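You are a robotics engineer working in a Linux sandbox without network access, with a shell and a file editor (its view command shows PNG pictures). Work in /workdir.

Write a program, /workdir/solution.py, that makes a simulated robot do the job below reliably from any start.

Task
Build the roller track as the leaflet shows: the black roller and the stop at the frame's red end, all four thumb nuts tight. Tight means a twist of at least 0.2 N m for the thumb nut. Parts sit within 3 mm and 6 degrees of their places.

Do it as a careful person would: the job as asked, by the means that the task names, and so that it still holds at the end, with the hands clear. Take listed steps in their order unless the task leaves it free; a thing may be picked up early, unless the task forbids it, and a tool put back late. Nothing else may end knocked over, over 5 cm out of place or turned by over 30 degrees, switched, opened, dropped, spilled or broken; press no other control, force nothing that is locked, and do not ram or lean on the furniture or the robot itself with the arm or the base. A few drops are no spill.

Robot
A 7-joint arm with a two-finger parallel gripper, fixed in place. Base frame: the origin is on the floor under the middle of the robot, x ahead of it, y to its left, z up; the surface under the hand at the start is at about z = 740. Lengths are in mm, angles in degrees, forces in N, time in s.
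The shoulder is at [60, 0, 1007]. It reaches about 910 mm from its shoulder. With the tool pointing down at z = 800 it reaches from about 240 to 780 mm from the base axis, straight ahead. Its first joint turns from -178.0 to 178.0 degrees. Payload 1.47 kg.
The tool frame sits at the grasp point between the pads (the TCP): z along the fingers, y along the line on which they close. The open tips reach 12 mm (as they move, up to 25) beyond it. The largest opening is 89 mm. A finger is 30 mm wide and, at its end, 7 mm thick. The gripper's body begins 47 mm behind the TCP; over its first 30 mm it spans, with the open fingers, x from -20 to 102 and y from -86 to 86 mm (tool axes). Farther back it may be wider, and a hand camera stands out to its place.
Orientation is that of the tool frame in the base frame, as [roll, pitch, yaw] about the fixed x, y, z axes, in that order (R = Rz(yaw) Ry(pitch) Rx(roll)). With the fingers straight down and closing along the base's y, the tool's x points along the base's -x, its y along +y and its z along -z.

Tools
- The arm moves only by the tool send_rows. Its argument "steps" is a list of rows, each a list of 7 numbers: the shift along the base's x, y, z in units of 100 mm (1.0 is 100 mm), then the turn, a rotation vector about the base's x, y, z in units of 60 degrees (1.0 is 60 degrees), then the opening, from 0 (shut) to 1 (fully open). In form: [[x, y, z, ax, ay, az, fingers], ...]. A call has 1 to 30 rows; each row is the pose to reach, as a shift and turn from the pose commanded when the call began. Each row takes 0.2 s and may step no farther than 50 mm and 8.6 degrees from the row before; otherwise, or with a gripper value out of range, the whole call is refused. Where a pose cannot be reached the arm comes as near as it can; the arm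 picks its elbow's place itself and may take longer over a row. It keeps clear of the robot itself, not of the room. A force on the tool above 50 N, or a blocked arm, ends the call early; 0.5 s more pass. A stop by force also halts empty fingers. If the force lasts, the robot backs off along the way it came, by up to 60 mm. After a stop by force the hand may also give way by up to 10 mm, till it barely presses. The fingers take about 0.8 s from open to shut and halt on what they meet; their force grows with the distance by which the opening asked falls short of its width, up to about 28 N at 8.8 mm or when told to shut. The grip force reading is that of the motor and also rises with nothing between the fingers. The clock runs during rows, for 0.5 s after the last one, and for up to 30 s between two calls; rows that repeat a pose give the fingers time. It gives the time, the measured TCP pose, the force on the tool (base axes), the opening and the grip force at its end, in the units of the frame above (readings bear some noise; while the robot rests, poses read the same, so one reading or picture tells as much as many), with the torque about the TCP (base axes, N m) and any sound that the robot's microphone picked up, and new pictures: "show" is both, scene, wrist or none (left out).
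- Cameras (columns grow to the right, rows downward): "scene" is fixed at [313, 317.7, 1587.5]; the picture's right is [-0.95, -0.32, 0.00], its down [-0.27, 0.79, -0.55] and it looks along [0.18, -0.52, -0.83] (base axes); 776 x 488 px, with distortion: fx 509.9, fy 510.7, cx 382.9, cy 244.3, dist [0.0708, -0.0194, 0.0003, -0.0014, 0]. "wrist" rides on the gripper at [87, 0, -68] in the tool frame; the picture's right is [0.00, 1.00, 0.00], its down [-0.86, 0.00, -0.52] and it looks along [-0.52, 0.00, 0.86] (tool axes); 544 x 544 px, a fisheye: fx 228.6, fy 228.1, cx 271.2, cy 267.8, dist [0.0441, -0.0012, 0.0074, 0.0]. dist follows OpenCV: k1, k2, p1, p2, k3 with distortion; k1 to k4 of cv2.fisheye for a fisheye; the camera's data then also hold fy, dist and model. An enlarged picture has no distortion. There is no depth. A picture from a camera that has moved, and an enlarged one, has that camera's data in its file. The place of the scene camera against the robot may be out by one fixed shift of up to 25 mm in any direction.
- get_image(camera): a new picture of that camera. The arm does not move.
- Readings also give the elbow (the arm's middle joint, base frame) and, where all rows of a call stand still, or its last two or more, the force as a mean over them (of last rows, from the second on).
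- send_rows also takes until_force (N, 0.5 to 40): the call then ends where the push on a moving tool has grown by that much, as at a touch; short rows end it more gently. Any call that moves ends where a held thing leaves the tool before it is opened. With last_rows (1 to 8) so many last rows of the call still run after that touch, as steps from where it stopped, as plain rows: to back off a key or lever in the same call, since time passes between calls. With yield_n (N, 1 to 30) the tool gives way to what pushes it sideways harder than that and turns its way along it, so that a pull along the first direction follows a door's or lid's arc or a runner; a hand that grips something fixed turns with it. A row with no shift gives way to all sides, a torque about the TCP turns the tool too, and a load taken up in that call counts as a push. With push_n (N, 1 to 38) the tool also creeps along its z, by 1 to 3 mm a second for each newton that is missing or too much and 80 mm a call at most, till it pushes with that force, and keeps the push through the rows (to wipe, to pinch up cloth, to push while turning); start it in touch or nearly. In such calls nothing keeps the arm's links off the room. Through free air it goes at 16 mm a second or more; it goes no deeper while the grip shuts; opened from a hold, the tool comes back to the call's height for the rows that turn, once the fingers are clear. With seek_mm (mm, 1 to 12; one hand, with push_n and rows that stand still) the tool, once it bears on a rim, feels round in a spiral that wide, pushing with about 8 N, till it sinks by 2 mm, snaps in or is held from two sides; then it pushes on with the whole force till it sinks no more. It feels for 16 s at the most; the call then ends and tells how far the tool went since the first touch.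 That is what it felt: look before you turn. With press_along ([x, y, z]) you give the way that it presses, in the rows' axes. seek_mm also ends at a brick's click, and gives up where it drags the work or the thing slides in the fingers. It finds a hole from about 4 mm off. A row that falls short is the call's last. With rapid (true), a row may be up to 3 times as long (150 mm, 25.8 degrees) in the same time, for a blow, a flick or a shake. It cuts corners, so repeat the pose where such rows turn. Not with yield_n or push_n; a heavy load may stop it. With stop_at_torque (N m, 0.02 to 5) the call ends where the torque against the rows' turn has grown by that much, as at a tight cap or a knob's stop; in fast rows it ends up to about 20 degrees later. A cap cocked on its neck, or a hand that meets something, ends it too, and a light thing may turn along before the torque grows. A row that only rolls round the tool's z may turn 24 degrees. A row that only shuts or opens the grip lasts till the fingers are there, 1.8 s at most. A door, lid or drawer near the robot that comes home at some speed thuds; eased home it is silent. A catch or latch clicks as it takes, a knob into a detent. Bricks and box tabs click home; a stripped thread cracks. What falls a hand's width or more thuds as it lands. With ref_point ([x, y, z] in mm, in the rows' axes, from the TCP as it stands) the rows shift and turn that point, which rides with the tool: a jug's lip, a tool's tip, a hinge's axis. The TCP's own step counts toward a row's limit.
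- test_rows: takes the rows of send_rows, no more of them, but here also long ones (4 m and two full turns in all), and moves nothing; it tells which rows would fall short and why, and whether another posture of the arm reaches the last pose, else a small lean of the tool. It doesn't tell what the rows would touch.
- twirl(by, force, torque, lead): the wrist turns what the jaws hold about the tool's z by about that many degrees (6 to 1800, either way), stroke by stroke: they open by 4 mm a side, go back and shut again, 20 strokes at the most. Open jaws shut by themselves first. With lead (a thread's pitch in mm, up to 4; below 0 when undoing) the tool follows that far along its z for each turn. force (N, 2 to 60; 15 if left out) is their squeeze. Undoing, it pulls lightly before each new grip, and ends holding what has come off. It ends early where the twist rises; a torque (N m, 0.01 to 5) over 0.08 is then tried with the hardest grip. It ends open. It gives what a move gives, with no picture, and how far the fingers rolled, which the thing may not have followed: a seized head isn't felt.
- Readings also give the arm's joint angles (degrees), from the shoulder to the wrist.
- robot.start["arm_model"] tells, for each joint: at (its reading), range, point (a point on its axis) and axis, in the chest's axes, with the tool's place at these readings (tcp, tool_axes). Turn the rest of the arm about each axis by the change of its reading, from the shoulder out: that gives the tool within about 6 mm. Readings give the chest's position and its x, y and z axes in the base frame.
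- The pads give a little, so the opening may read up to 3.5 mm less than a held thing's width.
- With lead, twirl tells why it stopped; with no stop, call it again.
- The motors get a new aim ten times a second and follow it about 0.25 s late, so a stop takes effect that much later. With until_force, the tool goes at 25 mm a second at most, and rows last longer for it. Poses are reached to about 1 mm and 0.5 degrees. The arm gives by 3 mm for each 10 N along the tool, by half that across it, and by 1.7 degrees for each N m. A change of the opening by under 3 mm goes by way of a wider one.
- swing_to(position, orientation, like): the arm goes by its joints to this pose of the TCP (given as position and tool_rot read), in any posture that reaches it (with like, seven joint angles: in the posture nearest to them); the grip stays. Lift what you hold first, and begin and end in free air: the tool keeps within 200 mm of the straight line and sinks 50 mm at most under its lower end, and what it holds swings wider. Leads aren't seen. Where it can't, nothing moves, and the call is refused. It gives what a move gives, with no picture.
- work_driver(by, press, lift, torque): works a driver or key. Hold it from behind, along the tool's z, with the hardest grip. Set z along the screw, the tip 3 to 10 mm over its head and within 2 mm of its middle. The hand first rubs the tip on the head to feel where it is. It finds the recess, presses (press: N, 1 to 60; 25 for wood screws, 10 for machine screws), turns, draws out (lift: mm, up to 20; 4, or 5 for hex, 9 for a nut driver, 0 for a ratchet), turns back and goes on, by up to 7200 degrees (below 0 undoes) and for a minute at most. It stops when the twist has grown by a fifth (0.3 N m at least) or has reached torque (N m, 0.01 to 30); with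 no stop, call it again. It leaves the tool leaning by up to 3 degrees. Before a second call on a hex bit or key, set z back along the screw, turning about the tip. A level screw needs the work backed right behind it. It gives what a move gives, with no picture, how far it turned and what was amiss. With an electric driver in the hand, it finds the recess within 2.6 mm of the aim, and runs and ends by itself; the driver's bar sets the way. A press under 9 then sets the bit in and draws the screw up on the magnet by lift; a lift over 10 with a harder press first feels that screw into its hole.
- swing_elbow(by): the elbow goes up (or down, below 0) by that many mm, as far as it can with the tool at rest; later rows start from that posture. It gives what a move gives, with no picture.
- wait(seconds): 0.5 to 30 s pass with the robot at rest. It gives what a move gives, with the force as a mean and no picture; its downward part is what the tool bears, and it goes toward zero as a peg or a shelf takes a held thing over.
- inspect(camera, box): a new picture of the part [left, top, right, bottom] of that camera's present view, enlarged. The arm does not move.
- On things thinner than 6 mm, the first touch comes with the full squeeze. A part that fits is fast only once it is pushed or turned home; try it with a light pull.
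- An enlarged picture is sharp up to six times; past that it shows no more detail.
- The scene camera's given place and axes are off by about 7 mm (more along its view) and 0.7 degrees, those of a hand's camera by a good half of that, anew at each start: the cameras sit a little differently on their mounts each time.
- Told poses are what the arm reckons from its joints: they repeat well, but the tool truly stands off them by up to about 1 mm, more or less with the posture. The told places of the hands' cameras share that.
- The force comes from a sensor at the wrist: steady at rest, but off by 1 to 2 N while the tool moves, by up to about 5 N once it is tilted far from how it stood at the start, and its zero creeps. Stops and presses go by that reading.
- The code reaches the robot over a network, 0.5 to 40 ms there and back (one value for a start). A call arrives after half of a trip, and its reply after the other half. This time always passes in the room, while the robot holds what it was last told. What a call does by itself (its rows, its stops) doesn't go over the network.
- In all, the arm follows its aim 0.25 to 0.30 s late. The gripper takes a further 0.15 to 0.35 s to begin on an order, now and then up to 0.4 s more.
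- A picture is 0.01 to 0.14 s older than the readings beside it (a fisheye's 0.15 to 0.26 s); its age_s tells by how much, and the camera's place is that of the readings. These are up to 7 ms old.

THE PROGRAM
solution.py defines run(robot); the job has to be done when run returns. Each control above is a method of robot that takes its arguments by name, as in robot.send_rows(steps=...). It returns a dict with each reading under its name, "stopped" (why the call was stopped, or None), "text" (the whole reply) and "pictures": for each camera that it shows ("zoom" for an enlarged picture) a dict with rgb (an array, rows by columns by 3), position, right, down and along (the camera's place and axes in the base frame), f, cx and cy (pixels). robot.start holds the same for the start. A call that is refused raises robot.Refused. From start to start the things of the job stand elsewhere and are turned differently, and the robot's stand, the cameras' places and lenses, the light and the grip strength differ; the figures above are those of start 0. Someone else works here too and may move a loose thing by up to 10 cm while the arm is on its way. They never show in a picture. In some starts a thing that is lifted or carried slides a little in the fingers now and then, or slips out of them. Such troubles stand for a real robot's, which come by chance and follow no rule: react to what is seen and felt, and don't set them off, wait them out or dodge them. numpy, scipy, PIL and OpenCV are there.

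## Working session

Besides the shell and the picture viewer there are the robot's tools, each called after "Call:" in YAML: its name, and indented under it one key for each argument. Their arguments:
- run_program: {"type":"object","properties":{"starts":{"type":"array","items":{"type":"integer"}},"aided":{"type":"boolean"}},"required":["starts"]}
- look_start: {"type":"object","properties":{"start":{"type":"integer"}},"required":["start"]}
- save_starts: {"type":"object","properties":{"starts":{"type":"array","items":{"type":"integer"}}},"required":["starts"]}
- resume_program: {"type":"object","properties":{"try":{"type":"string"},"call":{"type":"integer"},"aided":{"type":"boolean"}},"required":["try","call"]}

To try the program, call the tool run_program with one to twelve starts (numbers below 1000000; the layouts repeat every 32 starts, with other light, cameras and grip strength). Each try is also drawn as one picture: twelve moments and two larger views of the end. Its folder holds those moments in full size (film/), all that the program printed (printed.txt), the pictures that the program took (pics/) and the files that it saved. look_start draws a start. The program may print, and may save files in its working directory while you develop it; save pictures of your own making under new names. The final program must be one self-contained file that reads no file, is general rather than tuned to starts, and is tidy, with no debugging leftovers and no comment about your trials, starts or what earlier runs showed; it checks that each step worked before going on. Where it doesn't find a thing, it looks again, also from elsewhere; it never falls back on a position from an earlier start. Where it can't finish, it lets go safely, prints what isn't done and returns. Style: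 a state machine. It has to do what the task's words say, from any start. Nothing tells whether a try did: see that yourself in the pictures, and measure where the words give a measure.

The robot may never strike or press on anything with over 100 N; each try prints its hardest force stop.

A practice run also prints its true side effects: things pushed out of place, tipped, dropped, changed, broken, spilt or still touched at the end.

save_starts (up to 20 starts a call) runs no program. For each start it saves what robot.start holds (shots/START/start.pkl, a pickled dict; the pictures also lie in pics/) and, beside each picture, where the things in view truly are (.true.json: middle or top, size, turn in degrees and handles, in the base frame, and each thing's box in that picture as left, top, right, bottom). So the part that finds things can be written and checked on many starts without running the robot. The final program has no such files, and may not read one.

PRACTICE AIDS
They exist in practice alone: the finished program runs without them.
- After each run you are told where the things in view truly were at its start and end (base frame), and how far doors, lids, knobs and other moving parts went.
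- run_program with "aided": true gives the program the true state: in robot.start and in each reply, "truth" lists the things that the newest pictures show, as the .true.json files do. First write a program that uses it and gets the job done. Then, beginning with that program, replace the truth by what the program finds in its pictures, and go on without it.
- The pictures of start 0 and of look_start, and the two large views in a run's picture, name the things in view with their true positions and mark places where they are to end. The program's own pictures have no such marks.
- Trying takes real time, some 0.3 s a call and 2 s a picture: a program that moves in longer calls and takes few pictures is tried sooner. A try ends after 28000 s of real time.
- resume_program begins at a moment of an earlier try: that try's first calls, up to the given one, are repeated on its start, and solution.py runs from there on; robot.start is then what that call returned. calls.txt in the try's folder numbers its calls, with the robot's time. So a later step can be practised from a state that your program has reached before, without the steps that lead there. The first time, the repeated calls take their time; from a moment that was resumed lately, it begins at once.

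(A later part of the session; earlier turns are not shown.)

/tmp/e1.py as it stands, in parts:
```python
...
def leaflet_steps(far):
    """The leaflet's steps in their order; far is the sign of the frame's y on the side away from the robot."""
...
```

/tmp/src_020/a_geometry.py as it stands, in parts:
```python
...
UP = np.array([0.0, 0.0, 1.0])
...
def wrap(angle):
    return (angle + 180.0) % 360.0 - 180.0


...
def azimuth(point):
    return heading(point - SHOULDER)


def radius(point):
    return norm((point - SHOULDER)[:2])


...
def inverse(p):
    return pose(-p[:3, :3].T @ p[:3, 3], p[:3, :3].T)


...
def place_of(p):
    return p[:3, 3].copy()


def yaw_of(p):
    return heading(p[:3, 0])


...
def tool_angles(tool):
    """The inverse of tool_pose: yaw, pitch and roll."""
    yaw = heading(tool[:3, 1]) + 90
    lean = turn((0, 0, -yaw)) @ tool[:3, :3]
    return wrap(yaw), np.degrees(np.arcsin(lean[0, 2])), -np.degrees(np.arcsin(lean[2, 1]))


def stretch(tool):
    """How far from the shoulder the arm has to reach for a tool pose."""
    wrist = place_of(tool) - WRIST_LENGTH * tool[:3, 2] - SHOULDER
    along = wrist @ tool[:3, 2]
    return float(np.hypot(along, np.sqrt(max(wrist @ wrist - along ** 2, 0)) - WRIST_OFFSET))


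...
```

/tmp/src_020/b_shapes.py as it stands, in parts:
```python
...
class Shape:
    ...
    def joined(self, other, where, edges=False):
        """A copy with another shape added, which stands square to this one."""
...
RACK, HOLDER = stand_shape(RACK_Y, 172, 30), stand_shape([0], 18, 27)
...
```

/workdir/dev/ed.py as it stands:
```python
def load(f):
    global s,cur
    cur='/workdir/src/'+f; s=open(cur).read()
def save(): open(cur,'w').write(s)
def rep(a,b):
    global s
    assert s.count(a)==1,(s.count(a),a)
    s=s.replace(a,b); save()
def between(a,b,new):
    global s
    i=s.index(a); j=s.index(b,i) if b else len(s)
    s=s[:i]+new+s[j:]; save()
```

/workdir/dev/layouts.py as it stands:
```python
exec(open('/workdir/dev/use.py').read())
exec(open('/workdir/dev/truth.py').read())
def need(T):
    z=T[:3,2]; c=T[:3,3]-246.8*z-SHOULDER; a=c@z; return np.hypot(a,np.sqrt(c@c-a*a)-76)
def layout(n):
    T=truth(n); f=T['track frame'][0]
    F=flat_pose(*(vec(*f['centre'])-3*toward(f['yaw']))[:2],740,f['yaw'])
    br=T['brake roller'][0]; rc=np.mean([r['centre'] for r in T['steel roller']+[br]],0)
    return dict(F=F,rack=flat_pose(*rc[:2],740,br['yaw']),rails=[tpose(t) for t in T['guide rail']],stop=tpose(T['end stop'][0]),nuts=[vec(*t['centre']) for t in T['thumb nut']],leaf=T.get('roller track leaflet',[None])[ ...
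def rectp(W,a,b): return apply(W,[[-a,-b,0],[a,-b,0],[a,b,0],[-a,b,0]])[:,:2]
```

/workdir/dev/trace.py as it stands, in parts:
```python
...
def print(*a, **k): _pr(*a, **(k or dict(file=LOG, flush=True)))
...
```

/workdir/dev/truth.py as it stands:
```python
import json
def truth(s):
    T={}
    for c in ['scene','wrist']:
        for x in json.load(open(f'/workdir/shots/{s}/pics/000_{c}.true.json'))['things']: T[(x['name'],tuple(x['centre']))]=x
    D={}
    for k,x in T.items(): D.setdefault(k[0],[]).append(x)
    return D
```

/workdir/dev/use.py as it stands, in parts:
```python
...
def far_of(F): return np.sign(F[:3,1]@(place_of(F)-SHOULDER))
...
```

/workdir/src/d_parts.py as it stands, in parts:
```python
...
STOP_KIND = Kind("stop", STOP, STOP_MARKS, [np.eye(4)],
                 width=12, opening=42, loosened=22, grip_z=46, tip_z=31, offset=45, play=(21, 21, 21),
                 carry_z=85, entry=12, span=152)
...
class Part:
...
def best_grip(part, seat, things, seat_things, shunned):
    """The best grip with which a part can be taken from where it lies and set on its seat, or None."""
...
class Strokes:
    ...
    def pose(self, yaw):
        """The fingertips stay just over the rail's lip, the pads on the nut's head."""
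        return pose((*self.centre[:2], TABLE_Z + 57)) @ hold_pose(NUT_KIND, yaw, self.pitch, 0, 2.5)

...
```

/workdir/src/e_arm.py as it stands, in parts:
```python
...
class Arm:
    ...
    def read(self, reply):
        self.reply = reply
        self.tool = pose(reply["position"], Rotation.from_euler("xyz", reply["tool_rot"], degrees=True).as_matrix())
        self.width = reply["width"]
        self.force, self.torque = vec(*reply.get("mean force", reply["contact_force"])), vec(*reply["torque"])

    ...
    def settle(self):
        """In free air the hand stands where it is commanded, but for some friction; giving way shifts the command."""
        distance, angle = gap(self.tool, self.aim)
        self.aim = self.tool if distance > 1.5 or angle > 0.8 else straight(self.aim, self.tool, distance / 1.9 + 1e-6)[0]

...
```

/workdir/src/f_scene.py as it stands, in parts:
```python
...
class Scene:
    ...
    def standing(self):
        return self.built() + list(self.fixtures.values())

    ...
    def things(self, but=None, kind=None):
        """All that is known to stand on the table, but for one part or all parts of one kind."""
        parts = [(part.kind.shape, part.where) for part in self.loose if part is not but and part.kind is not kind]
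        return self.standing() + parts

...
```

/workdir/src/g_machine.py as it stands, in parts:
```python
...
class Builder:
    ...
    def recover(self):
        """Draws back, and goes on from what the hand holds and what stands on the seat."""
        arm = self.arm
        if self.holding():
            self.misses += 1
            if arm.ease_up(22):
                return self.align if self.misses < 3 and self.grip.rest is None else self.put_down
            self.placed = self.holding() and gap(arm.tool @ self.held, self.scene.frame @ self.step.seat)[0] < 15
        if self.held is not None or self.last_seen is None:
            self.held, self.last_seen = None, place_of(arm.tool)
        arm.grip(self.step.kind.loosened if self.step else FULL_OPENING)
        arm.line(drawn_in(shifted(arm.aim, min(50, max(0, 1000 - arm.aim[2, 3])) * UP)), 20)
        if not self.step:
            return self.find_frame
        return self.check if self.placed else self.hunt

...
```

```bash
cd /workdir && cat > /tmp/plan_all.py <<'EOF'
exec(open('/workdir/dev/layouts.py').read())
for n in range(32):
    L=layout(n); S=Scene(); S.frame=L['F']; steps=leaflet_steps(far_of(L['F']))
    S.fixtures['rack']=RACK,L['rack']; S.fixtures['holder']=HOLDER,L['stop']
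    for s in steps[:7]: S.track=S.track.joined(s.kind.shape,s.seat)
    p=Part(STOP_KIND,L['stop']@pose(7*UP)); S.loose=[p]
    t=time.time()
    g=best_grip(p,S.frame@steps[7].seat,S.things(p),S.standing(),[])
    if g is None: print(n,'NONE',radius(place_of(p.where))); continue
    rel=inverse(p.where)@g.pick
    print(n,'r%.0f'%radius(place_of(p.where)),'az-yaw %.0f'%wrap(azimuth(place_of(p.where))-yaw_of(p.where)),np.round(tool_angles(g.pick)),place_of(rel).round(0),'S%.0f'%stretch(g.pick),'%.1fs'%(time.time()-t))
EOF
python3 /tmp/plan_all.py
```

```text
0 r824 az-yaw 48 [-105.   40.    4.] [-37.  -1.  60.] S627 1.3s
1 r830 az-yaw 55 [-109.   25.   20.] [-21.  -5.  59.] S628 1.3s
2 r804 az-yaw 27 [-79.  30.  -0.] [-8.  0. 60.] S621 0.5s
3 r878 az-yaw 30 [ 7. 40. -0.] [-52.   0.  60.] S639 1.5s
4 r842 az-yaw 2 [-62.  30.  -0.] [-23.  -0.  60.] S631 0.9s
5 r722 az-yaw 40 [-96.  10.  -0.] [-2.  0. 58.] S614 0.1s
6 r862 az-yaw 62 [-58.  15.  36.] [-33.  -8.  56.] S630 1.4s
7 r731 az-yaw 32 [-86.  10.  -0.] [-2.  0. 58.] S619 0.1s
8 r819 az-yaw 43 [-98.  40.  -0.] [-22.  -0.  60.] S628 1.0s
9 r832 az-yaw 53 [-53.  25.  20.] [-21.  -5.  59.] S628 1.1s
10 r847 az-yaw -2 [-65.  40.  -0.] [-7. -0. 60.] S626 1.0s
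11 r807 az-yaw 38 [ 0. 35. -0.] [-7.  0. 60.] S628 0.5s
12 r806 az-yaw 41 [-85.  35.  -0.] [-7.  0. 60.] S630 0.8s
13 r830 az-yaw 23 [14. 30. -0.] [-23.   0.  60.] S630 0.8s
14 r843 az-yaw 50 [-105.   30.   16.] [-38.  -4.  60.] S630 1.6s
15 r705 az-yaw 44 [-54.   5.  -0.] [-1. -0. 57.] S614 0.1s
16 r742 az-yaw 22 [-78.  10.  -0.] [-2.  0. 58.] S627 0.1s
17 r813 az-yaw 71 [109.   0. -28.] [-0. -5. 55.] S632 0.9s
18 r695 az-yaw 44 [-73.   0.  -0.] [ 0.  0. 56.] S620 0.1s
19 r846 az-yaw 27 [-35.  40.  -0.] [-22.   0.  60.] S627 0.8s
20 r843 az-yaw 29 [-35.  40.  -0.] [-22.   0.  60.] S627 0.8s
21 r808 az-yaw 11 [-17.  25.  -0.] [-6.  0. 60.] S630 0.4s
22 r768 az-yaw 30 [-33.  20.  -0.] [-5.  0. 60.] S619 0.3s
23 r831 az-yaw 21 [-32.  30.  -0.] [-23.   0.  60.] S629 0.3s
24 r853 az-yaw 47 [-97.  30.  16.] [-53.  -4.  60.] S628 1.3s
25 r726 az-yaw 31 [-39.  10.  -0.] [-2. -0. 58.] S614 0.1s
26 r773 az-yaw 19 [-79.  20.  -0.] [-5.  0. 60.] S618 0.3s
27 r786 az-yaw 48 [-50.  30.  -0.] [-8.  0. 60.] S631 0.5s
28 r793 az-yaw 62 [-64.  10.  20.] [-2. -4. 57.] S625 0.8s
29 r858 az-yaw 20 [-24.  30.  -0.] [-53.   0.  60.] S627 0.9s
30 r789 az-yaw 31 [-81.  25.  -0.] [-6.  0. 60.] S625 0.4s
31 r806 az-yaw 24 [-24.  30.  -0.] [-8. -0. 60.] S620 0.5s
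```

```bash
cd /workdir && python3 - <<'EOF'
exec(open('/workdir/dev/truth.py').read())
print(truth(10)['end stop']); print(truth(10)['guide rail']); print(truth(10)['brake roller']); print(truth(10).keys())
EOF
grep -n -m3 -A3 "approach | stop" runs/020_start10/log.txt | cut -c1-200; grep -n "parts" runs/020_start10/log.txt | head -5
```

```text
[{'name': 'end stop', 'centre': [386.0, -782.0, 774.0], 'size': [12.0, 159.0, 54.0], 'yaw': -65.0, 'tilt': 0, 'foot_top_z': [747.0, 801.0], 'box': [19, 152, 87, 235]}]
[{'name': 'guide rail', 'centre': [426.0, -621.0, 750.0], 'size': [344.0, 38.0, 20.0], 'yaw': -3.0, 'tilt': 0, 'foot_top_z': [740.0, 760.0], 'box': [72, 98, 164, 281]}, {'name': 'guide rail', 'centre': [405.0, -686.0, 750.0], 'size': [344.0, 38.0, 20.0], 'yaw': 0.0, 'tilt': 0, 'foot_top_z': [740.0, 760.0], 'box': [41, 90, 147, 273]}]
[{'name': 'brake roller', 'centre': [373.0, -65.0, 763.0], 'size': [28.0, 159.0, 28.0], 'yaw': -2.0, 'tilt': 15, 'foot_top_z': [746.0, 780.0], 'box': [378, 159, 453, 189]}]
dict_keys(['track frame', 'steel roller', 'brake roller', 'end stop', 'guide rail', 'thumb nut', 'roller rack'])
235:== approach | stop in slot 8 
236-!! SETBACK no part is in sight that the hand can take
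237-Setback at stop in slot 8: no part is in sight that the hand can take.
238-== recover | stop in slot 8 
21:      parts 0.5s slot0 slot1 slot2 slot5 slot6
22:      parts 0.4s (387.0 -781.5 747.0 | -0.00 -0.00 25.32)
23:      parts 3.4s (426.5 -638.3 740.0 | 0.00 0.00 -2.62) (406.6 -703.7 740.0 | 0.00 -0.00 0.01)
24:      parts 0.1s (251.4 -400.5 740.0 | 0.00 -0.00 -0.02) (271.5 -238.1 740.0 | -0.00 -0.00 -0.03) (271.0 -333.1 740.0 | 0.00 -0.00 -0.03) (235.4 -482.2 740.0 | -0.00 -0.00 -0.01)
28:      parts 0.4s slot0 slot1 slot2 slot3 slot5 slot6
```

```bash
cd /workdir && sed -i "s/stop=tpose(T\['end stop'\]\[0\])/stop=tpose(T['end stop'][0],dyaw=90)/; s/rack=flat_pose(\*rc\[:2\],740,br\['yaw'\])/rack=flat_pose(*rc[:2],740,br['yaw']+90)/" dev/layouts.py && python3 /tmp/plan_all.py
```

```text
0 r824 az-yaw -42 [-15.  40.  -0.] [-22.  -0.  60.] S632 1.0s
1 r830 az-yaw -35 [-19.  40.  -0.] [-22.  -0.  60.] S624 1.0s
2 r804 az-yaw -63 [ 11.  15. -20.] [-3.  4. 58.] S628 1.0s
3 r878 az-yaw -60 [ 97.  15. -36.] [-48.   8.  56.] S637 1.6s
4 r842 az-yaw -88 [ 28.   0. -36.] [ 0.  6. 54.] S632 1.0s
5 r722 az-yaw -50 [-6. 10. -0.] [-2.  0. 58.] S619 0.1s
6 r862 az-yaw -28 [32. 35. -0.] [-52.  -0.  60.] S630 1.0s
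7 r731 az-yaw -58 [ 4. 15. -0.] [-3.  0. 59.] S623 0.1s
8 r819 az-yaw -47 [-8. 40. -4.] [-22.   1.  60.] S628 1.1s
9 r832 az-yaw -37 [37. 35. -0.] [-37.  -0.  60.] S628 0.9s
10 r847 az-yaw -92 [ 25.   0. -36.] [ 0.  6. 54.] S637 1.5s
11 r807 az-yaw -52 [90. 30. -8.] [-23.   2.  60.] S628 0.6s
12 r806 az-yaw -49 [ 5. 40. -4.] [-7.  1. 60.] S628 0.9s
13 r830 az-yaw -67 [104.  10. -32.] [-2.  6. 56.] S626 0.9s
14 r843 az-yaw -40 [-15.  40.  -0.] [-52.   0.  60.] S626 1.2s
15 r705 az-yaw -46 [36.  5. -0.] [-1.  0. 57.] S615 0.1s
16 r742 az-yaw -68 [12.  5. -8.] [-1.  2. 57.] S626 0.2s
17 r813 az-yaw -19 [19. 30. -0.] [-8.  0. 60.] S623 0.4s
18 r695 az-yaw -46 [17.  0. -0.] [ 0.  0. 56.] S620 0.1s
19 r846 az-yaw -63 [ 55.  15. -32.] [-18.   7.  57.] S629 0.9s
20 r843 az-yaw -61 [ 55.  20. -32.] [-5.  7. 57.] S628 0.9s
21 r808 az-yaw -79 [ 73.   0. -28.] [ 0.  5. 55.] S623 0.6s
22 r768 az-yaw -60 [ 57.  10. -12.] [-2.  3. 58.] S626 0.5s
23 r831 az-yaw -69 [ 58.  15. -28.] [-3.  6. 57.] S633 0.5s
24 r853 az-yaw -43 [-7. 40. -4.] [-52.   1.  60.] S634 1.2s
25 r726 az-yaw -59 [51.  5. -4.] [-1.  1. 57.] S625 0.1s
26 r773 az-yaw -71 [ 11.   5. -16.] [-1.  3. 57.] S626 0.6s
27 r786 az-yaw -42 [40. 30. -0.] [-8.  0. 60.] S622 0.4s
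28 r793 az-yaw -28 [26. 25. -0.] [-6. -0. 60.] S626 0.3s
29 r858 az-yaw -70 [ 66.  10. -36.] [-17.   7.  56.] S638 1.1s
30 r789 az-yaw -59 [  9.  20. -12.] [-5.  3. 59.] S630 0.8s
31 r806 az-yaw -66 [ 66.  -0. -28.] [ 0.  5. 55.] S629 0.8s
```

```bash
cd /workdir && cat > /tmp/e1.py <<'EOF'
exec(open('/workdir/dev/ed.py').read())
load('g_machine.py')
rep('''max(0, 1000 - arm.aim[2, 3])) * UP)), 20)
''','''max(0, 1000 - arm.aim[2, 3])) * UP)), 20, rest=2)
        arm.settle()
''')
EOF
python3 /tmp/e1.py && dev/build.sh dev/trace.py
```

```text
1718 solution.py
```

Call:
run_program:
  starts: [10,12,17,18,19,21,22,24,25,26,27,29]
  aided: true

```text
start 10: the program ran to its end; ended at 1600 s after 577 calls; force stops 0; side effects: none; picture: runs/021_start10/film.png
truly, at the start (base frame, mm): track frame middle [429.0, -363.0, 773.0], turned 94.0 degrees; steel roller middle [267.0, -61.0, 763.0], turned -2.0 degrees; steel roller middle [320.0, -63.0, 763.0], turned -2.0 degrees; steel roller middle [426.0, -67.0, 763.0], turned -2.0 degrees; steel roller middle [479.0, -68.0, 763.0], turned -2.0 degrees; steel roller middle [532.0, -70.0, 763.0], turned -2.0 degrees; steel roller middle [585.0, -72.0, 763.0], turned -2.0 degrees; brake roller middle [373.0, -65.0, 763.0], turned -2.0 degrees; end stop middle [386.0, -782.0, 774.0], turned -65.0 degrees; guide rail middle [426.0, -621.0, 750.0], turned -3.0 degrees; guide rail middle [405.0, -686.0, 750.0], turned 0.0 degrees; thumb nut middle [270.0, -333.0, 755.0], turned -81.0 degrees; thumb nut middle [270.0, -238.0, 755.0], turned -29.0 degrees; thumb nut middle [250.0, -400.0, 755.0], turned -161.0 degrees; thumb nut middle [234.0, -482.0, 755.0], turned -32.0 degrees; roller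 rack middle [425.0, -66.0, 755.0], turned -2.0 degrees
truly, at the end (base frame, mm): track frame middle [429.0, -363.0, 773.0], turned 94.0 degrees; steel roller middle [439.0, -520.0, 781.0], turned -86.0 degrees; steel roller middle [437.0, -476.0, 781.0], turned -86.0 degrees; steel roller middle [434.0, -433.0, 781.0], turned -86.0 degrees; steel roller middle [431.0, -389.0, 781.0], turned -86.0 degrees; steel roller middle [428.0, -345.0, 781.0], turned -86.0 degrees; steel roller middle [425.0, -301.0, 781.0], turned -86.0 degrees; brake roller middle [422.0, -256.0, 781.0], turned -86.0 degrees; end stop middle [419.0, -213.0, 797.0], turned -86.0 degrees; guide rail middle [520.0, -359.0, 800.0], turned -86.0 degrees; guide rail middle [337.0, -373.0, 800.0], turned 94.0 degrees; thumb nut middle [246.0, -325.0, 755.0], turned 68.0 degrees; thumb nut middle [518.0, -250.0, 809.0], turned -66.0 degrees; thumb nut middle [532.0, -470.0, 809.0], turned -168.0 degrees; thumb nut middle [326.0, -263.0, 809.0], turned -31.0 degrees; roller track leaflet middle [762.0, -442.0, 873.0], turned -89.0 degrees
 picture = self.robot.get_image(camera="wrist")["pictures"]["wrist"]
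              ~~~~~~~~~~~~~~~~~~~~^^^^^^^^^^^^^^^^
  File "solution.py", line 1659, in call
    if s.last and s.last.get('time', 0) - s.start.get('time', 0) > WATCHDOG: raise RuntimeError('watchdog')
                                                                             ^^^^^^^^^^^^^^^^^^^^^^^^^^^^^^
RuntimeError: watchdog

done 13

start 12: the program ran to its end; ended at 828 s after 440 calls; force stops 0; side effects: none; picture: runs/021_start12/film.png
truly, at the start (base frame, mm): track frame middle [499.0, -185.0, 773.0], turned -89.0 degrees; steel roller middle [324.0, 191.0, 763.0], turned -6.0 degrees; steel roller middle [377.0, 185.0, 763.0], turned -6.0 degrees; steel roller middle [482.0, 173.0, 763.0], turned -6.0 degrees; steel roller middle [535.0, 168.0, 763.0], turned -6.0 degrees; steel roller middle [587.0, 162.0, 763.0], turned -6.0 degrees; steel roller middle [640.0, 156.0, 763.0], turned -6.0 degrees; brake roller middle [429.0, 179.0, 763.0], turned -6.0 degrees; end stop middle [637.0, -563.0, 774.0], turned -85.0 degrees; guide rail middle [458.0, -421.0, 750.0], turned -2.0 degrees; guide rail middle [452.0, -492.0, 750.0], turned 0.0 degrees; thumb nut middle [307.0, -64.0, 755.0], turned -60.0 degrees; thumb nut middle [306.0, -121.0, 755.0], turned 68.0 degrees; thumb nut middle [343.0, -225.0, 755.0], turned 123.0 degrees; thumb nut middle [258.0, -346.0, 755.0], turned 98.0 degrees
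truly, at the end (base frame, mm): track frame middle [499.0, -186.0, 773.0], turned -89.0 degrees; steel roller middle [497.0, -29.0, 781.0], turned -89.0 degrees; steel roller middle [497.0, -73.0, 781.0], turned -89.0 degrees; steel roller middle [498.0, -116.0, 781.0], turned -89.0 degrees; steel roller middle [499.0, -160.0, 781.0], turned -89.0 degrees; steel roller middle [500.0, -204.0, 781.0], turned -89.0 degrees; steel roller middle [500.0, -249.0, 781.0], turned -89.0 degrees; brake roller middle [501.0, -293.0, 781.0], turned -89.0 degrees; end stop middle [502.0, -337.0, 797.0], turned -89.0 degrees; guide rail middle [591.0, -182.0, 800.0], turned -89.0 degrees; guide rail middle [408.0, -184.0, 800.0], turned 91.0 degrees; thumb nut middle [593.0, -71.0, 809.0], turned 44.0 degrees; thumb nut middle [405.0, -294.0, 809.0], turned 85.0 degrees; thumb nut middle [401.0, -74.0, 809.0], turned 116.0 degrees; roller rack middle [482.0, 173.0, 755.0], turned -6.0 degrees; roller track leaflet middle [787.0, -81.0, 873.0], turned -88.0 degrees
done 14

start 17: the program ran to its end; ended at 864 s after 522 calls; force stops 0; side effects: none; picture: runs/021_start17/film.png
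truly, at the start (base frame, mm): track frame middle [592.0, 279.0, 773.0], turned -42.0 degrees; steel roller middle [192.0, 376.0, 763.0], turned 42.0 degrees; steel roller middle [231.0, 411.0, 763.0], turned 42.0 degrees; steel roller middle [311.0, 481.0, 763.0], turned 42.0 degrees; steel roller middle [350.0, 516.0, 763.0], turned 42.0 degrees; steel roller middle [390.0, 551.0, 763.0], turned 42.0 degrees; steel roller middle [430.0, 586.0, 763.0], turned 42.0 degrees; brake roller middle [271.0, 446.0, 763.0], turned 42.0 degrees; end stop middle [873.0, 5.0, 774.0], turned -71.0 degrees; guide rail middle [705.0, 56.0, 750.0], turned 44.0 degrees; guide rail middle [780.0, 42.0, 750.0], turned 45.0 degrees; thumb nut middle [290.0, 234.0, 755.0], turned -49.0 degrees; thumb nut middle [358.0, 277.0, 755.0], turned 26.0 degrees; thumb nut middle [462.0, 178.0, 755.0], turned 144.0 degrees; thumb nut middle [514.0, 130.0, 755.0], turned -108.0 degrees
truly, at the end (base frame, mm): track frame middle [592.0, 279.0, 773.0], turned -42.0 degrees; steel roller middle [507.0, 355.0, 781.0], turned -42.0 degrees; steel roller middle [541.0, 325.0, 781.0], turned -41.0 degrees; steel roller middle [475.0, 384.0, 781.0], turned -42.0 degrees; steel roller middle [573.0, 295.0, 781.0], turned -42.0 degrees; steel roller middle [607.0, 267.0, 781.0], turned -42.0 degrees; steel roller middle [639.0, 238.0, 781.0], turned -42.0 degrees; brake roller middle [673.0, 209.0, 781.0], turned -41.0 degrees; end stop middle [705.0, 179.0, 797.0], turned -42.0 degrees; guide rail middle [651.0, 350.0, 800.0], turned -42.0 degrees; guide rail middle [529.0, 213.0, 800.0], turned 138.0 degrees; thumb nut middle [571.0, 425.0, 809.0], turned -10.0 degrees; thumb nut middle [608.0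, 136.0, 809.0], turned 109.0 degrees; thumb nut middle [443.0, 282.0, 809.0], turned -133.0 degrees; roller rack middle [309.0, 479.0, 755.0], turned 42.0 degrees; roller track leaflet middle [800.0, 433.0, 873.0], turned -44.0 degrees
done 14

start 18: the program ran to its end; ended at 764 s after 421 calls; force stops 0; side effects: none; picture: runs/021_start18/film.png
truly, at the start (base frame, mm): track frame middle [578.0, 28.0, 773.0], turned -84.0 degrees; steel roller middle [342.0, 393.0, 763.0], turned -8.0 degrees; steel roller middle [394.0, 386.0, 763.0], turned -8.0 degrees; steel roller middle [499.0, 371.0, 763.0], turned -8.0 degrees; steel roller middle [551.0, 363.0, 763.0], turned -8.0 degrees; steel roller middle [604.0, 356.0, 763.0], turned -8.0 degrees; steel roller middle [656.0, 348.0, 763.0], turned -8.0 degrees; brake roller middle [446.0, 378.0, 763.0], turned -8.0 degrees; end stop middle [668.0, -336.0, 774.0], turned -73.0 degrees; guide rail middle [640.0, -441.0, 750.0], turned 7.0 degrees; guide rail middle [494.0, -244.0, 750.0], turned -4.0 degrees; thumb nut middle [404.0, 135.0, 755.0], turned -73.0 degrees; thumb nut middle [389.0, 51.0, 755.0], turned -47.0 degrees; thumb nut middle [337.0, 25.0, 755.0], turned -172.0 degrees; thumb nut middle [384.0, -118.0, 755.0], turned -27.0 degrees; roller rack middle [498.0, 371.0, 755.0], turned -8.0 degrees
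truly, at the end (base frame, mm): track frame middle [578.0, 28.0, 773.0], turned -84.0 degrees; steel roller middle [562.0, 185.0, 781.0], turned -84.0 degrees; steel roller middle [566.0, 141.0, 781.0], turned -84.0 degrees; steel roller middle [571.0, 97.0, 781.0], turned -84.0 degrees; steel roller middle [575.0, 53.0, 781.0], turned -84.0 degrees; steel roller middle [581.0, 10.0, 781.0], turned -84.0 degrees; steel roller middle [585.0, -34.0, 781.0], turned -84.0 degrees; brake roller middle [590.0, -78.0, 781.0], turned -84.0 degrees; end stop middle [596.0, -122.0, 797.0], turned -84.0 degrees; guide rail middle [486.0, 21.0, 800.0], turned 96.0 degrees; guide rail middle [669.0, 40.0, 800.0], turned -84.0 degrees; thumb nut middle [470.0, 130.0, 809.0], turned -105.0 degrees; thumb nut middle [661.0, 151.0, 809.0], turned -67.0 degrees; thumb nut middle [685.0, -68.0, 809.0], turned 144.0 degrees; thumb nut middle [494.0, -89.0, 809.0], turned -45.0 degrees; roller rack middle [498.0, 371.0, 755.0], turned -8.0 degrees
done 14

start 19: the program ran to its end; ended at 830 s after 469 calls; force stops 0; side effects: none; picture: runs/021_start19/film.png
truly, at the start (base frame, mm): track frame middle [647.0, 155.0, 773.0], turned -46.0 degrees; steel roller middle [258.0, 216.0, 763.0], turned 43.0 degrees; steel roller middle [296.0, 252.0, 763.0], turned 43.0 degrees; steel roller middle [374.0, 325.0, 763.0], turned 43.0 degrees; steel roller middle [413.0, 361.0, 763.0], turned 43.0 degrees; steel roller middle [452.0, 397.0, 763.0], turned 43.0 degrees; steel roller middle [490.0, 433.0, 763.0], turned 43.0 degrees; brake roller middle [335.0, 289.0, 763.0], turned 43.0 degrees; end stop middle [897.0, -123.0, 774.0], turned -35.0 degrees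; guide rail middle [752.0, -65.0, 750.0], turned 45.0 degrees; guide rail middle [807.0, -93.0, 750.0], turned 45.0 degrees; thumb nut middle [483.0, -34.0, 755.0], turned 123.0 degrees; thumb nut middle [426.0, 118.0, 755.0], turned -80.0 degrees; thumb nut middle [503.0, 46.0, 755.0], turned -127.0 degrees; thumb nut middle [536.0, -63.0, 755.0], turned 160.0 degrees
truly, at the end (base frame, mm): track frame middle [647.0, 155.0, 773.0], turned -46.0 degrees; steel roller middle [539.0, 269.0, 781.0], turned -46.0 degrees; steel roller middle [569.0, 238.0, 781.0], turned -46.0 degrees; steel roller middle [599.0, 206.0, 781.0], turned -46.0 degrees; steel roller middle [630.0, 174.0, 781.0], turned -46.0 degrees; steel roller middle [660.0, 143.0, 781.0], turned -46.0 degrees; steel roller middle [690.0, 111.0, 781.0], turned -46.0 degrees; brake roller middle [721.0, 78.0, 781.0], turned -46.0 degrees; end stop middle [753.0, 47.0, 797.0], turned -46.0 degrees; guide rail middle [712.0, 221.0, 800.0], turned -46.0 degrees; guide rail middle [578.0, 94.0, 800.0], turned 134.0 degrees; thumb nut middle [638.0, 303.0, 809.0], turned 128.0 degrees; thumb nut middle [790.0, 144.0, 809.0], turned -112.0 degrees; thumb nut middle [652.0, 11.0, 809.0], turned -164.0 degrees; thumb nut middle [499.0, 170.0, 809.0], turned 150.0 degrees; roller rack middle [373.0, 324.0, 755.0], turned 43.0 degrees
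done 14

start 21: the program ran to its end; ended at 827 s after 451 calls; force stops 0; side effects: none; picture: runs/021_start21/film.png
truly, at the start (base frame, mm): track frame middle [625.0, 231.0, 773.0], turned -44.0 degrees; steel roller middle [300.0, 390.0, 763.0], turned 48.0 degrees; steel roller middle [336.0, 429.0, 763.0], turned 48.0 degrees; steel roller middle [407.0, 508.0, 763.0], turned 48.0 degrees; steel roller middle [443.0, 547.0, 763.0], turned 48.0 degrees; steel roller middle [478.0, 586.0, 763.0], turned 48.0 degrees; steel roller middle [514.0, 625.0, 763.0], turned 48.0 degrees; brake roller middle [371.0, 469.0, 763.0], turned 48.0 degrees; end stop middle [863.0, -87.0, 774.0], turned -17.0 degrees; guide rail middle [757.0, 25.0, 750.0], turned 47.0 degrees; guide rail middle [791.0, -31.0, 750.0], turned 45.0 degrees; thumb nut middle [428.0, 116.0, 755.0], turned -116.0 degrees; thumb nut middle [583.0, 53.0, 755.0], turned -54.0 degrees; thumb nut middle [552.0, 93.0, 755.0], turned 121.0 degrees; thumb nut middle [559.0, -11.0, 755.0], turned -149.0 degrees
truly, at the end (base frame, mm): track frame middle [625.0, 231.0, 773.0], turned -44.0 degrees; steel roller middle [545.0, 311.0, 781.0], turned -44.0 degrees; steel roller middle [513.0, 342.0, 781.0], turned -44.0 degrees; steel roller middle [576.0, 280.0, 781.0], turned -44.0 degrees; steel roller middle [607.0, 250.0, 781.0], turned -44.0 degrees; steel roller middle [639.0, 219.0, 781.0], turned -44.0 degrees; steel roller middle [670.0, 188.0, 781.0], turned -44.0 degrees; brake roller middle [702.0, 156.0, 781.0], turned -44.0 degrees; end stop middle [734.0, 126.0, 797.0], turned -44.0 degrees; guide rail middle [688.0, 299.0, 800.0], turned -44.0 degrees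; guide rail middle [559.0, 167.0, 800.0], turned 136.0 degrees; thumb nut middle [477.0, 241.0, 809.0], turned -121.0 degrees; thumb nut middle [635.0, 88.0, 809.0], turned 36.0 degrees; thumb nut middle [611.0, 379.0, 809.0], turned -149.0 degrees; roller rack middle [406.0, 506.0, 755.0], turned 48.0 degrees; roller track leaflet middle [857.0, 404.0, 873.0], turned -45.0 degrees
done 14

start 22: the program ran to its end; ended at 771 s after 415 calls; force stops 0; side effects: none; picture: runs/021_start22/film.png
truly, at the start (base frame, mm): track frame middle [572.0, 240.0, 773.0], turned -49.0 degrees; steel roller middle [166.0, 362.0, 763.0], turned 41.0 degrees; steel roller middle [205.0, 397.0, 763.0], turned 41.0 degrees; steel roller middle [285.0, 467.0, 763.0], turned 41.0 degrees; steel roller middle [325.0, 502.0, 763.0], turned 41.0 degrees; steel roller middle [365.0, 537.0, 763.0], turned 41.0 degrees; steel roller middle [405.0, 572.0, 763.0], turned 41.0 degrees; brake roller middle [245.0, 432.0, 763.0], turned 41.0 degrees; end stop middle [827.0, -36.0, 774.0], turned -33.0 degrees; guide rail middle [709.0, 49.0, 750.0], turned 41.0 degrees; guide rail middle [736.0, -22.0, 750.0], turned 45.0 degrees; thumb nut middle [320.0, 189.0, 755.0], turned 34.0 degrees; thumb nut middle [452.0, 48.0, 755.0], turned 178.0 degrees; thumb nut middle [419.0, 139.0, 755.0], turned -157.0 degrees; thumb nut middle [529.0, 41.0, 755.0], turned -63.0 degrees; roller rack middle [285.0, 467.0, 755.0], turned 41.0 degrees
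truly, at the end (base frame, mm): track frame middle [572.0, 239.0, 773.0], turned -49.0 degrees; steel roller middle [499.0, 326.0, 781.0], turned -49.0 degrees; steel roller middle [470.0, 359.0, 781.0], turned -49.0 degrees; steel roller middle [527.0, 293.0, 781.0], turned -49.0 degrees; steel roller middle [556.0, 259.0, 781.0], turned -49.0 degrees; steel roller middle [585.0, 226.0, 781.0], turned -49.0 degrees; steel roller middle [613.0, 192.0, 781.0], turned -49.0 degrees; brake roller middle [642.0, 159.0, 781.0], turned -49.0 degrees; end stop middle [671.0, 125.0, 797.0], turned -50.0 degrees; guide rail middle [640.0, 302.0, 800.0], turned -49.0 degrees; guide rail middle [500.0, 183.0, 800.0], turned 131.0 degrees; thumb nut middle [714.0, 221.0, 809.0], turned -5.0 degrees; thumb nut middle [569.0, 96.0, 809.0], turned 153.0 degrees; thumb nut middle [571.0, 388.0, 809.0], turned -167.0 degrees; thumb nut middle [425.0, 263.0, 809.0], turned 3.0 degrees; roller rack middle [285.0, 466.0, 755.0], turned 41.0 degrees
done 14

start 24: the program ran to its end; ended at 799 s after 421 calls; force stops 0; side effects: none; picture: runs/021_start24/film.png
truly, at the start (base frame, mm): track frame middle [545.0, -282.0, 773.0], turned -91.0 degrees; steel roller middle [346.0, 81.0, 763.0], turned -4.0 degrees; steel roller middle [398.0, 78.0, 763.0], turned -4.0 degrees; steel roller middle [504.0, 71.0, 763.0], turned -4.0 degrees; steel roller middle [557.0, 68.0, 763.0], turned -4.0 degrees; steel roller middle [610.0, 65.0, 763.0], turned -4.0 degrees; steel roller middle [663.0, 62.0, 763.0], turned -4.0 degrees; brake roller middle [451.0, 75.0, 763.0], turned -4.0 degrees; end stop middle [613.0, -650.0, 774.0], turned -97.0 degrees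; guide rail middle [429.0, -525.0, 750.0], turned -1.0 degrees; guide rail middle [455.0, -586.0, 750.0], turned 0.0 degrees; thumb nut middle [371.0, -159.0, 755.0], turned 152.0 degrees; thumb nut middle [370.0, -284.0, 755.0], turned -13.0 degrees; thumb nut middle [337.0, -388.0, 755.0], turned -154.0 degrees; thumb nut middle [369.0, -443.0, 755.0], turned 138.0 degrees; roller track leaflet middle [791.0, -376.0, 873.0], turned -85.0 degrees
truly, at the end (base frame, mm): track frame middle [545.0, -282.0, 773.0], turned -91.0 degrees; steel roller middle [547.0, -125.0, 781.0], turned -90.0 degrees; steel roller middle [546.0, -169.0, 781.0], turned -91.0 degrees; steel roller middle [546.0, -213.0, 781.0], turned -91.0 degrees; steel roller middle [546.0, -257.0, 781.0], turned -91.0 degrees; steel roller middle [546.0, -301.0, 781.0], turned -91.0 degrees; steel roller middle [544.0, -345.0, 781.0], turned -91.0 degrees; brake roller middle [545.0, -390.0, 781.0], turned -91.0 degrees; end stop middle [543.0, -434.0, 797.0], turned -91.0 degrees; guide rail middle [637.0, -281.0, 800.0], turned -91.0 degrees; guide rail middle [453.0, -278.0, 800.0], turned 89.0 degrees; thumb nut middle [640.0, -390.0, 809.0], turned 117.0 degrees; thumb nut middle [642.0, -170.0, 809.0], turned -27.0 degrees; thumb nut middle [448.0, -388.0, 809.0], turned -176.0 degrees; thumb nut middle [450.0, -168.0, 809.0], turned 116.0 degrees; roller rack middle [502.0, 72.0, 755.0], turned -4.0 degrees
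done 14

start 25: the program ran to its end; ended at 810 s after 421 calls; force stops 0; side effects: none; picture: runs/021_start25/film.png
truly, at the start (base frame, mm): track frame middle [577.0, 253.0, 773.0], turned -47.0 degrees; steel roller middle [213.0, 305.0, 763.0], turned 49.0 degrees; steel roller middle [248.0, 345.0, 763.0], turned 49.0 degrees; steel roller middle [318.0, 425.0, 763.0], turned 49.0 degrees; steel roller middle [353.0, 465.0, 763.0], turned 49.0 degrees; steel roller middle [388.0, 504.0, 763.0], turned 49.0 degrees; steel roller middle [423.0, 544.0, 763.0], turned 49.0 degrees; brake roller middle [283.0, 385.0, 763.0], turned 49.0 degrees; end stop middle [779.0, -102.0, 774.0], turned -39.0 degrees; guide rail middle [715.0, 51.0, 750.0], turned 41.0 degrees; guide rail middle [736.0, -22.0, 750.0], turned 45.0 degrees; thumb nut middle [387.0, 187.0, 755.0], turned -112.0 degrees; thumb nut middle [316.0, 201.0, 755.0], turned 37.0 degrees; thumb nut middle [421.0, 99.0, 755.0], turned 168.0 degrees; thumb nut middle [512.0, 40.0, 755.0], turned -110.0 degrees; stop holder middle [779.0, -102.0, 753.0], turned -39.0 degrees
truly, at the end (base frame, mm): track frame middle [576.0, 252.0, 773.0], turned -46.0 degrees; steel roller middle [468.0, 367.0, 781.0], turned -46.0 degrees; steel roller middle [497.0, 335.0, 781.0], turned -46.0 degrees; steel roller middle [529.0, 303.0, 781.0], turned -46.0 degrees; steel roller middle [559.0, 272.0, 781.0], turned -46.0 degrees; steel roller middle [590.0, 239.0, 781.0], turned -46.0 degrees; steel roller middle [620.0, 207.0, 781.0], turned -46.0 degrees; brake roller middle [650.0, 176.0, 781.0], turned -46.0 degrees; end stop middle [681.0, 143.0, 797.0], turned -46.0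 degrees; guide rail middle [641.0, 318.0, 800.0], turned -46.0 degrees; guide rail middle [508.0, 191.0, 800.0], turned 134.0 degrees; thumb nut middle [580.0, 109.0, 809.0], turned -156.0 degrees; thumb nut middle [567.0, 400.0, 809.0], turned 165.0 degrees; thumb nut middle [428.0, 267.0, 809.0], turned -124.0 degrees; roller rack middle [317.0, 424.0, 755.0], turned 49.0 degrees; roller track leaflet middle [755.0, 450.0, 873.0], turned -39.0 degrees
done 14

start 26: the program ran to its end; ended at 795 s after 427 calls; force stops 0; side effects: none; picture: runs/021_start26/film.png
truly, at the start (base frame, mm): track frame middle [502.0, -297.0, 773.0], turned -90.0 degrees; steel roller middle [321.0, 28.0, 763.0], turned -1.0 degrees; steel roller middle [374.0, 27.0, 763.0], turned -1.0 degrees; steel roller middle [480.0, 25.0, 763.0], turned -1.0 degrees; steel roller middle [533.0, 24.0, 763.0], turned -1.0 degrees; steel roller middle [586.0, 23.0, 763.0], turned -1.0 degrees; steel roller middle [639.0, 22.0, 763.0], turned -1.0 degrees; brake roller middle [427.0, 26.0, 763.0], turned -1.0 degrees; end stop middle [448.0, -669.0, 774.0], turned -79.0 degrees; guide rail middle [483.0, -516.0, 750.0], turned -3.0 degrees; guide rail middle [455.0, -586.0, 750.0], turned 0.0 degrees; thumb nut middle [345.0, -305.0, 755.0], turned 1.0 degrees; thumb nut middle [349.0, -126.0, 755.0], turned 93.0 degrees; thumb nut middle [355.0, -431.0, 755.0], turned -88.0 degrees; thumb nut middle [310.0, -399.0, 755.0], turned 82.0 degrees; roller rack middle [479.0, 25.0, 755.0], turned -1.0 degrees
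truly, at the end (base frame, mm): track frame middle [502.0, -297.0, 773.0], turned -90.0 degrees; steel roller middle [504.0, -140.0, 781.0], turned -90.0 degrees; steel roller middle [503.0, -183.0, 781.0], turned -90.0 degrees; steel roller middle [503.0, -227.0, 781.0], turned -90.0 degrees; steel roller middle [503.0, -271.0, 781.0], turned -90.0 degrees; steel roller middle [503.0, -316.0, 781.0], turned -90.0 degrees; steel roller middle [502.0, -360.0, 781.0], turned -90.0 degrees; brake roller middle [502.0, -404.0, 781.0], turned -90.0 degrees; end stop middle [503.0, -448.0, 797.0], turned -90.0 degrees; guide rail middle [594.0, -295.0, 800.0], turned -90.0 degrees; guide rail middle [410.0, -294.0, 800.0], turned 90.0 degrees; thumb nut middle [598.0, -184.0, 809.0], turned -4.0 degrees; thumb nut middle [597.0, -404.0, 809.0], turned 54.0 degrees; thumb nut middle [406.0, -183.0, 809.0], turned -93.0 degrees; thumb nut middle [405.0, -403.0, 809.0], turned 62.0 degrees; roller rack middle [478.0, 25.0, 755.0], turned -1.0 degrees
done 14

start 27: the program ran to its end; ended at 535 s after 200 calls; force stops 0; side effects: none; picture: runs/021_start27/film.png
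truly, at the start (base frame, mm): track frame middle [613.0, 287.0, 773.0], turned -48.0 degrees; steel roller middle [215.0, 445.0, 763.0], turned 32.0 degrees; steel roller middle [260.0, 473.0, 763.0], turned 32.0 degrees; steel roller middle [349.0, 530.0, 763.0], turned 32.0 degrees; steel roller middle [394.0, 559.0, 763.0], turned 32.0 degrees; steel roller middle [439.0, 587.0, 763.0], turned 32.0 degrees; steel roller middle [483.0, 616.0, 763.0], turned 32.0 degrees; brake roller middle [304.0, 502.0, 763.0], turned 32.0 degrees; end stop middle [845.0, -32.0, 774.0], turned -50.0 degrees; guide rail middle [713.0, 35.0, 750.0], turned -134.0 degrees; guide rail middle [772.0, 13.0, 750.0], turned 45.0 degrees; thumb nut middle [339.0, 290.0, 755.0], turned 38.0 degrees; thumb nut middle [446.0, 183.0, 755.0], turned -7.0 degrees; thumb nut middle [550.0, 50.0, 755.0], turned -125.0 degrees; thumb nut middle [592.0, 11.0, 755.0], turned -50.0 degrees
truly, at the end (base frame, mm): track frame middle [613.0, 287.0, 773.0], turned -48.0 degrees; steel roller middle [715.0, 175.0, 781.0], turned -48.0 degrees; steel roller middle [686.0, 208.0, 781.0], turned -48.0 degrees; steel roller middle [656.0, 241.0, 781.0], turned -48.0 degrees; steel roller middle [626.0, 273.0, 781.0], turned -48.0 degrees; steel roller middle [597.0, 306.0, 781.0], turned -48.0 degrees; steel roller middle [566.0, 338.0, 781.0], turned -48.0 degrees; brake roller middle [305.0, 502.0, 763.0], turned 32.0 degrees; end stop middle [845.0, -32.0, 774.0], turned -50.0 degrees; guide rail middle [713.0, 35.0, 750.0], turned -134.0 degrees; guide rail middle [772.0, 13.0, 750.0], turned 45.0 degrees; thumb nut middle [339.0, 290.0, 755.0], turned 38.0 degrees; thumb nut middle [446.0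, 183.0, 755.0], turned -7.0 degrees; thumb nut middle [550.0, 50.0, 755.0], turned -125.0 degrees; thumb nut middle [592.0, 11.0, 755.0], turned -50.0 degrees; roller track leaflet middle [820.0, 461.0, 873.0], turned -51.0 degrees
done 5

start 29: the program ran to its end; ended at 905 s after 546 calls; force stops 0; side effects: none; picture: runs/021_start29/film.png
truly, at the start (base frame, mm): track frame middle [627.0, 256.0, 773.0], turned -51.0 degrees; steel roller middle [287.0, 380.0, 763.0], turned 41.0 degrees; steel roller middle [327.0, 415.0, 763.0], turned 41.0 degrees; steel roller middle [407.0, 484.0, 763.0], turned 41.0 degrees; steel roller middle [447.0, 519.0, 763.0], turned 41.0 degrees; steel roller middle [487.0, 554.0, 763.0], turned 41.0 degrees; steel roller middle [527.0, 589.0, 763.0], turned 41.0 degrees; brake roller middle [367.0, 450.0, 763.0], turned 41.0 degrees; end stop middle [916.0, -55.0, 774.0], turned -24.0 degrees; guide rail middle [745.0, 26.0, 750.0], turned 49.0 degrees; guide rail middle [809.0, -21.0, 750.0], turned 46.0 degrees; thumb nut middle [403.0, 228.0, 755.0], turned 143.0 degrees; thumb nut middle [500.0, 87.0, 755.0], turned 63.0 degrees; thumb nut middle [433.0, 77.0, 755.0], turned -174.0 degrees; thumb nut middle [527.0, 46.0, 755.0], turned 49.0 degrees
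truly, at the end (base frame, mm): track frame middle [627.0, 256.0, 773.0], turned -51.0 degrees; steel roller middle [557.0, 345.0, 781.0], turned -51.0 degrees; steel roller middle [530.0, 380.0, 781.0], turned -51.0 degrees; steel roller middle [585.0, 311.0, 781.0], turned -51.0 degrees; steel roller middle [611.0, 276.0, 781.0], turned -51.0 degrees; steel roller middle [640.0, 242.0, 781.0], turned -51.0 degrees; steel roller middle [667.0, 208.0, 781.0], turned -51.0 degrees; brake roller middle [695.0, 173.0, 781.0], turned -51.0 degrees; end stop middle [723.0, 139.0, 797.0], turned -51.0 degrees; guide rail middle [698.0, 317.0, 800.0], turned -51.0 degrees; guide rail middle [554.0, 201.0, 800.0], turned 129.0 degrees; thumb nut middle [631.0, 404.0, 809.0], turned 118.0 degrees; thumb nut middle [619.0, 113.0, 809.0], turned 63.0 degrees; thumb nut middle [769.0, 233.0, 809.0], turned 171.0 degrees; thumb nut middle [482.0, 284.0, 809.0], turned 53.0 degrees; roller rack middle [406.0, 484.0, 755.0], turned 41.0 degrees
done 14
```

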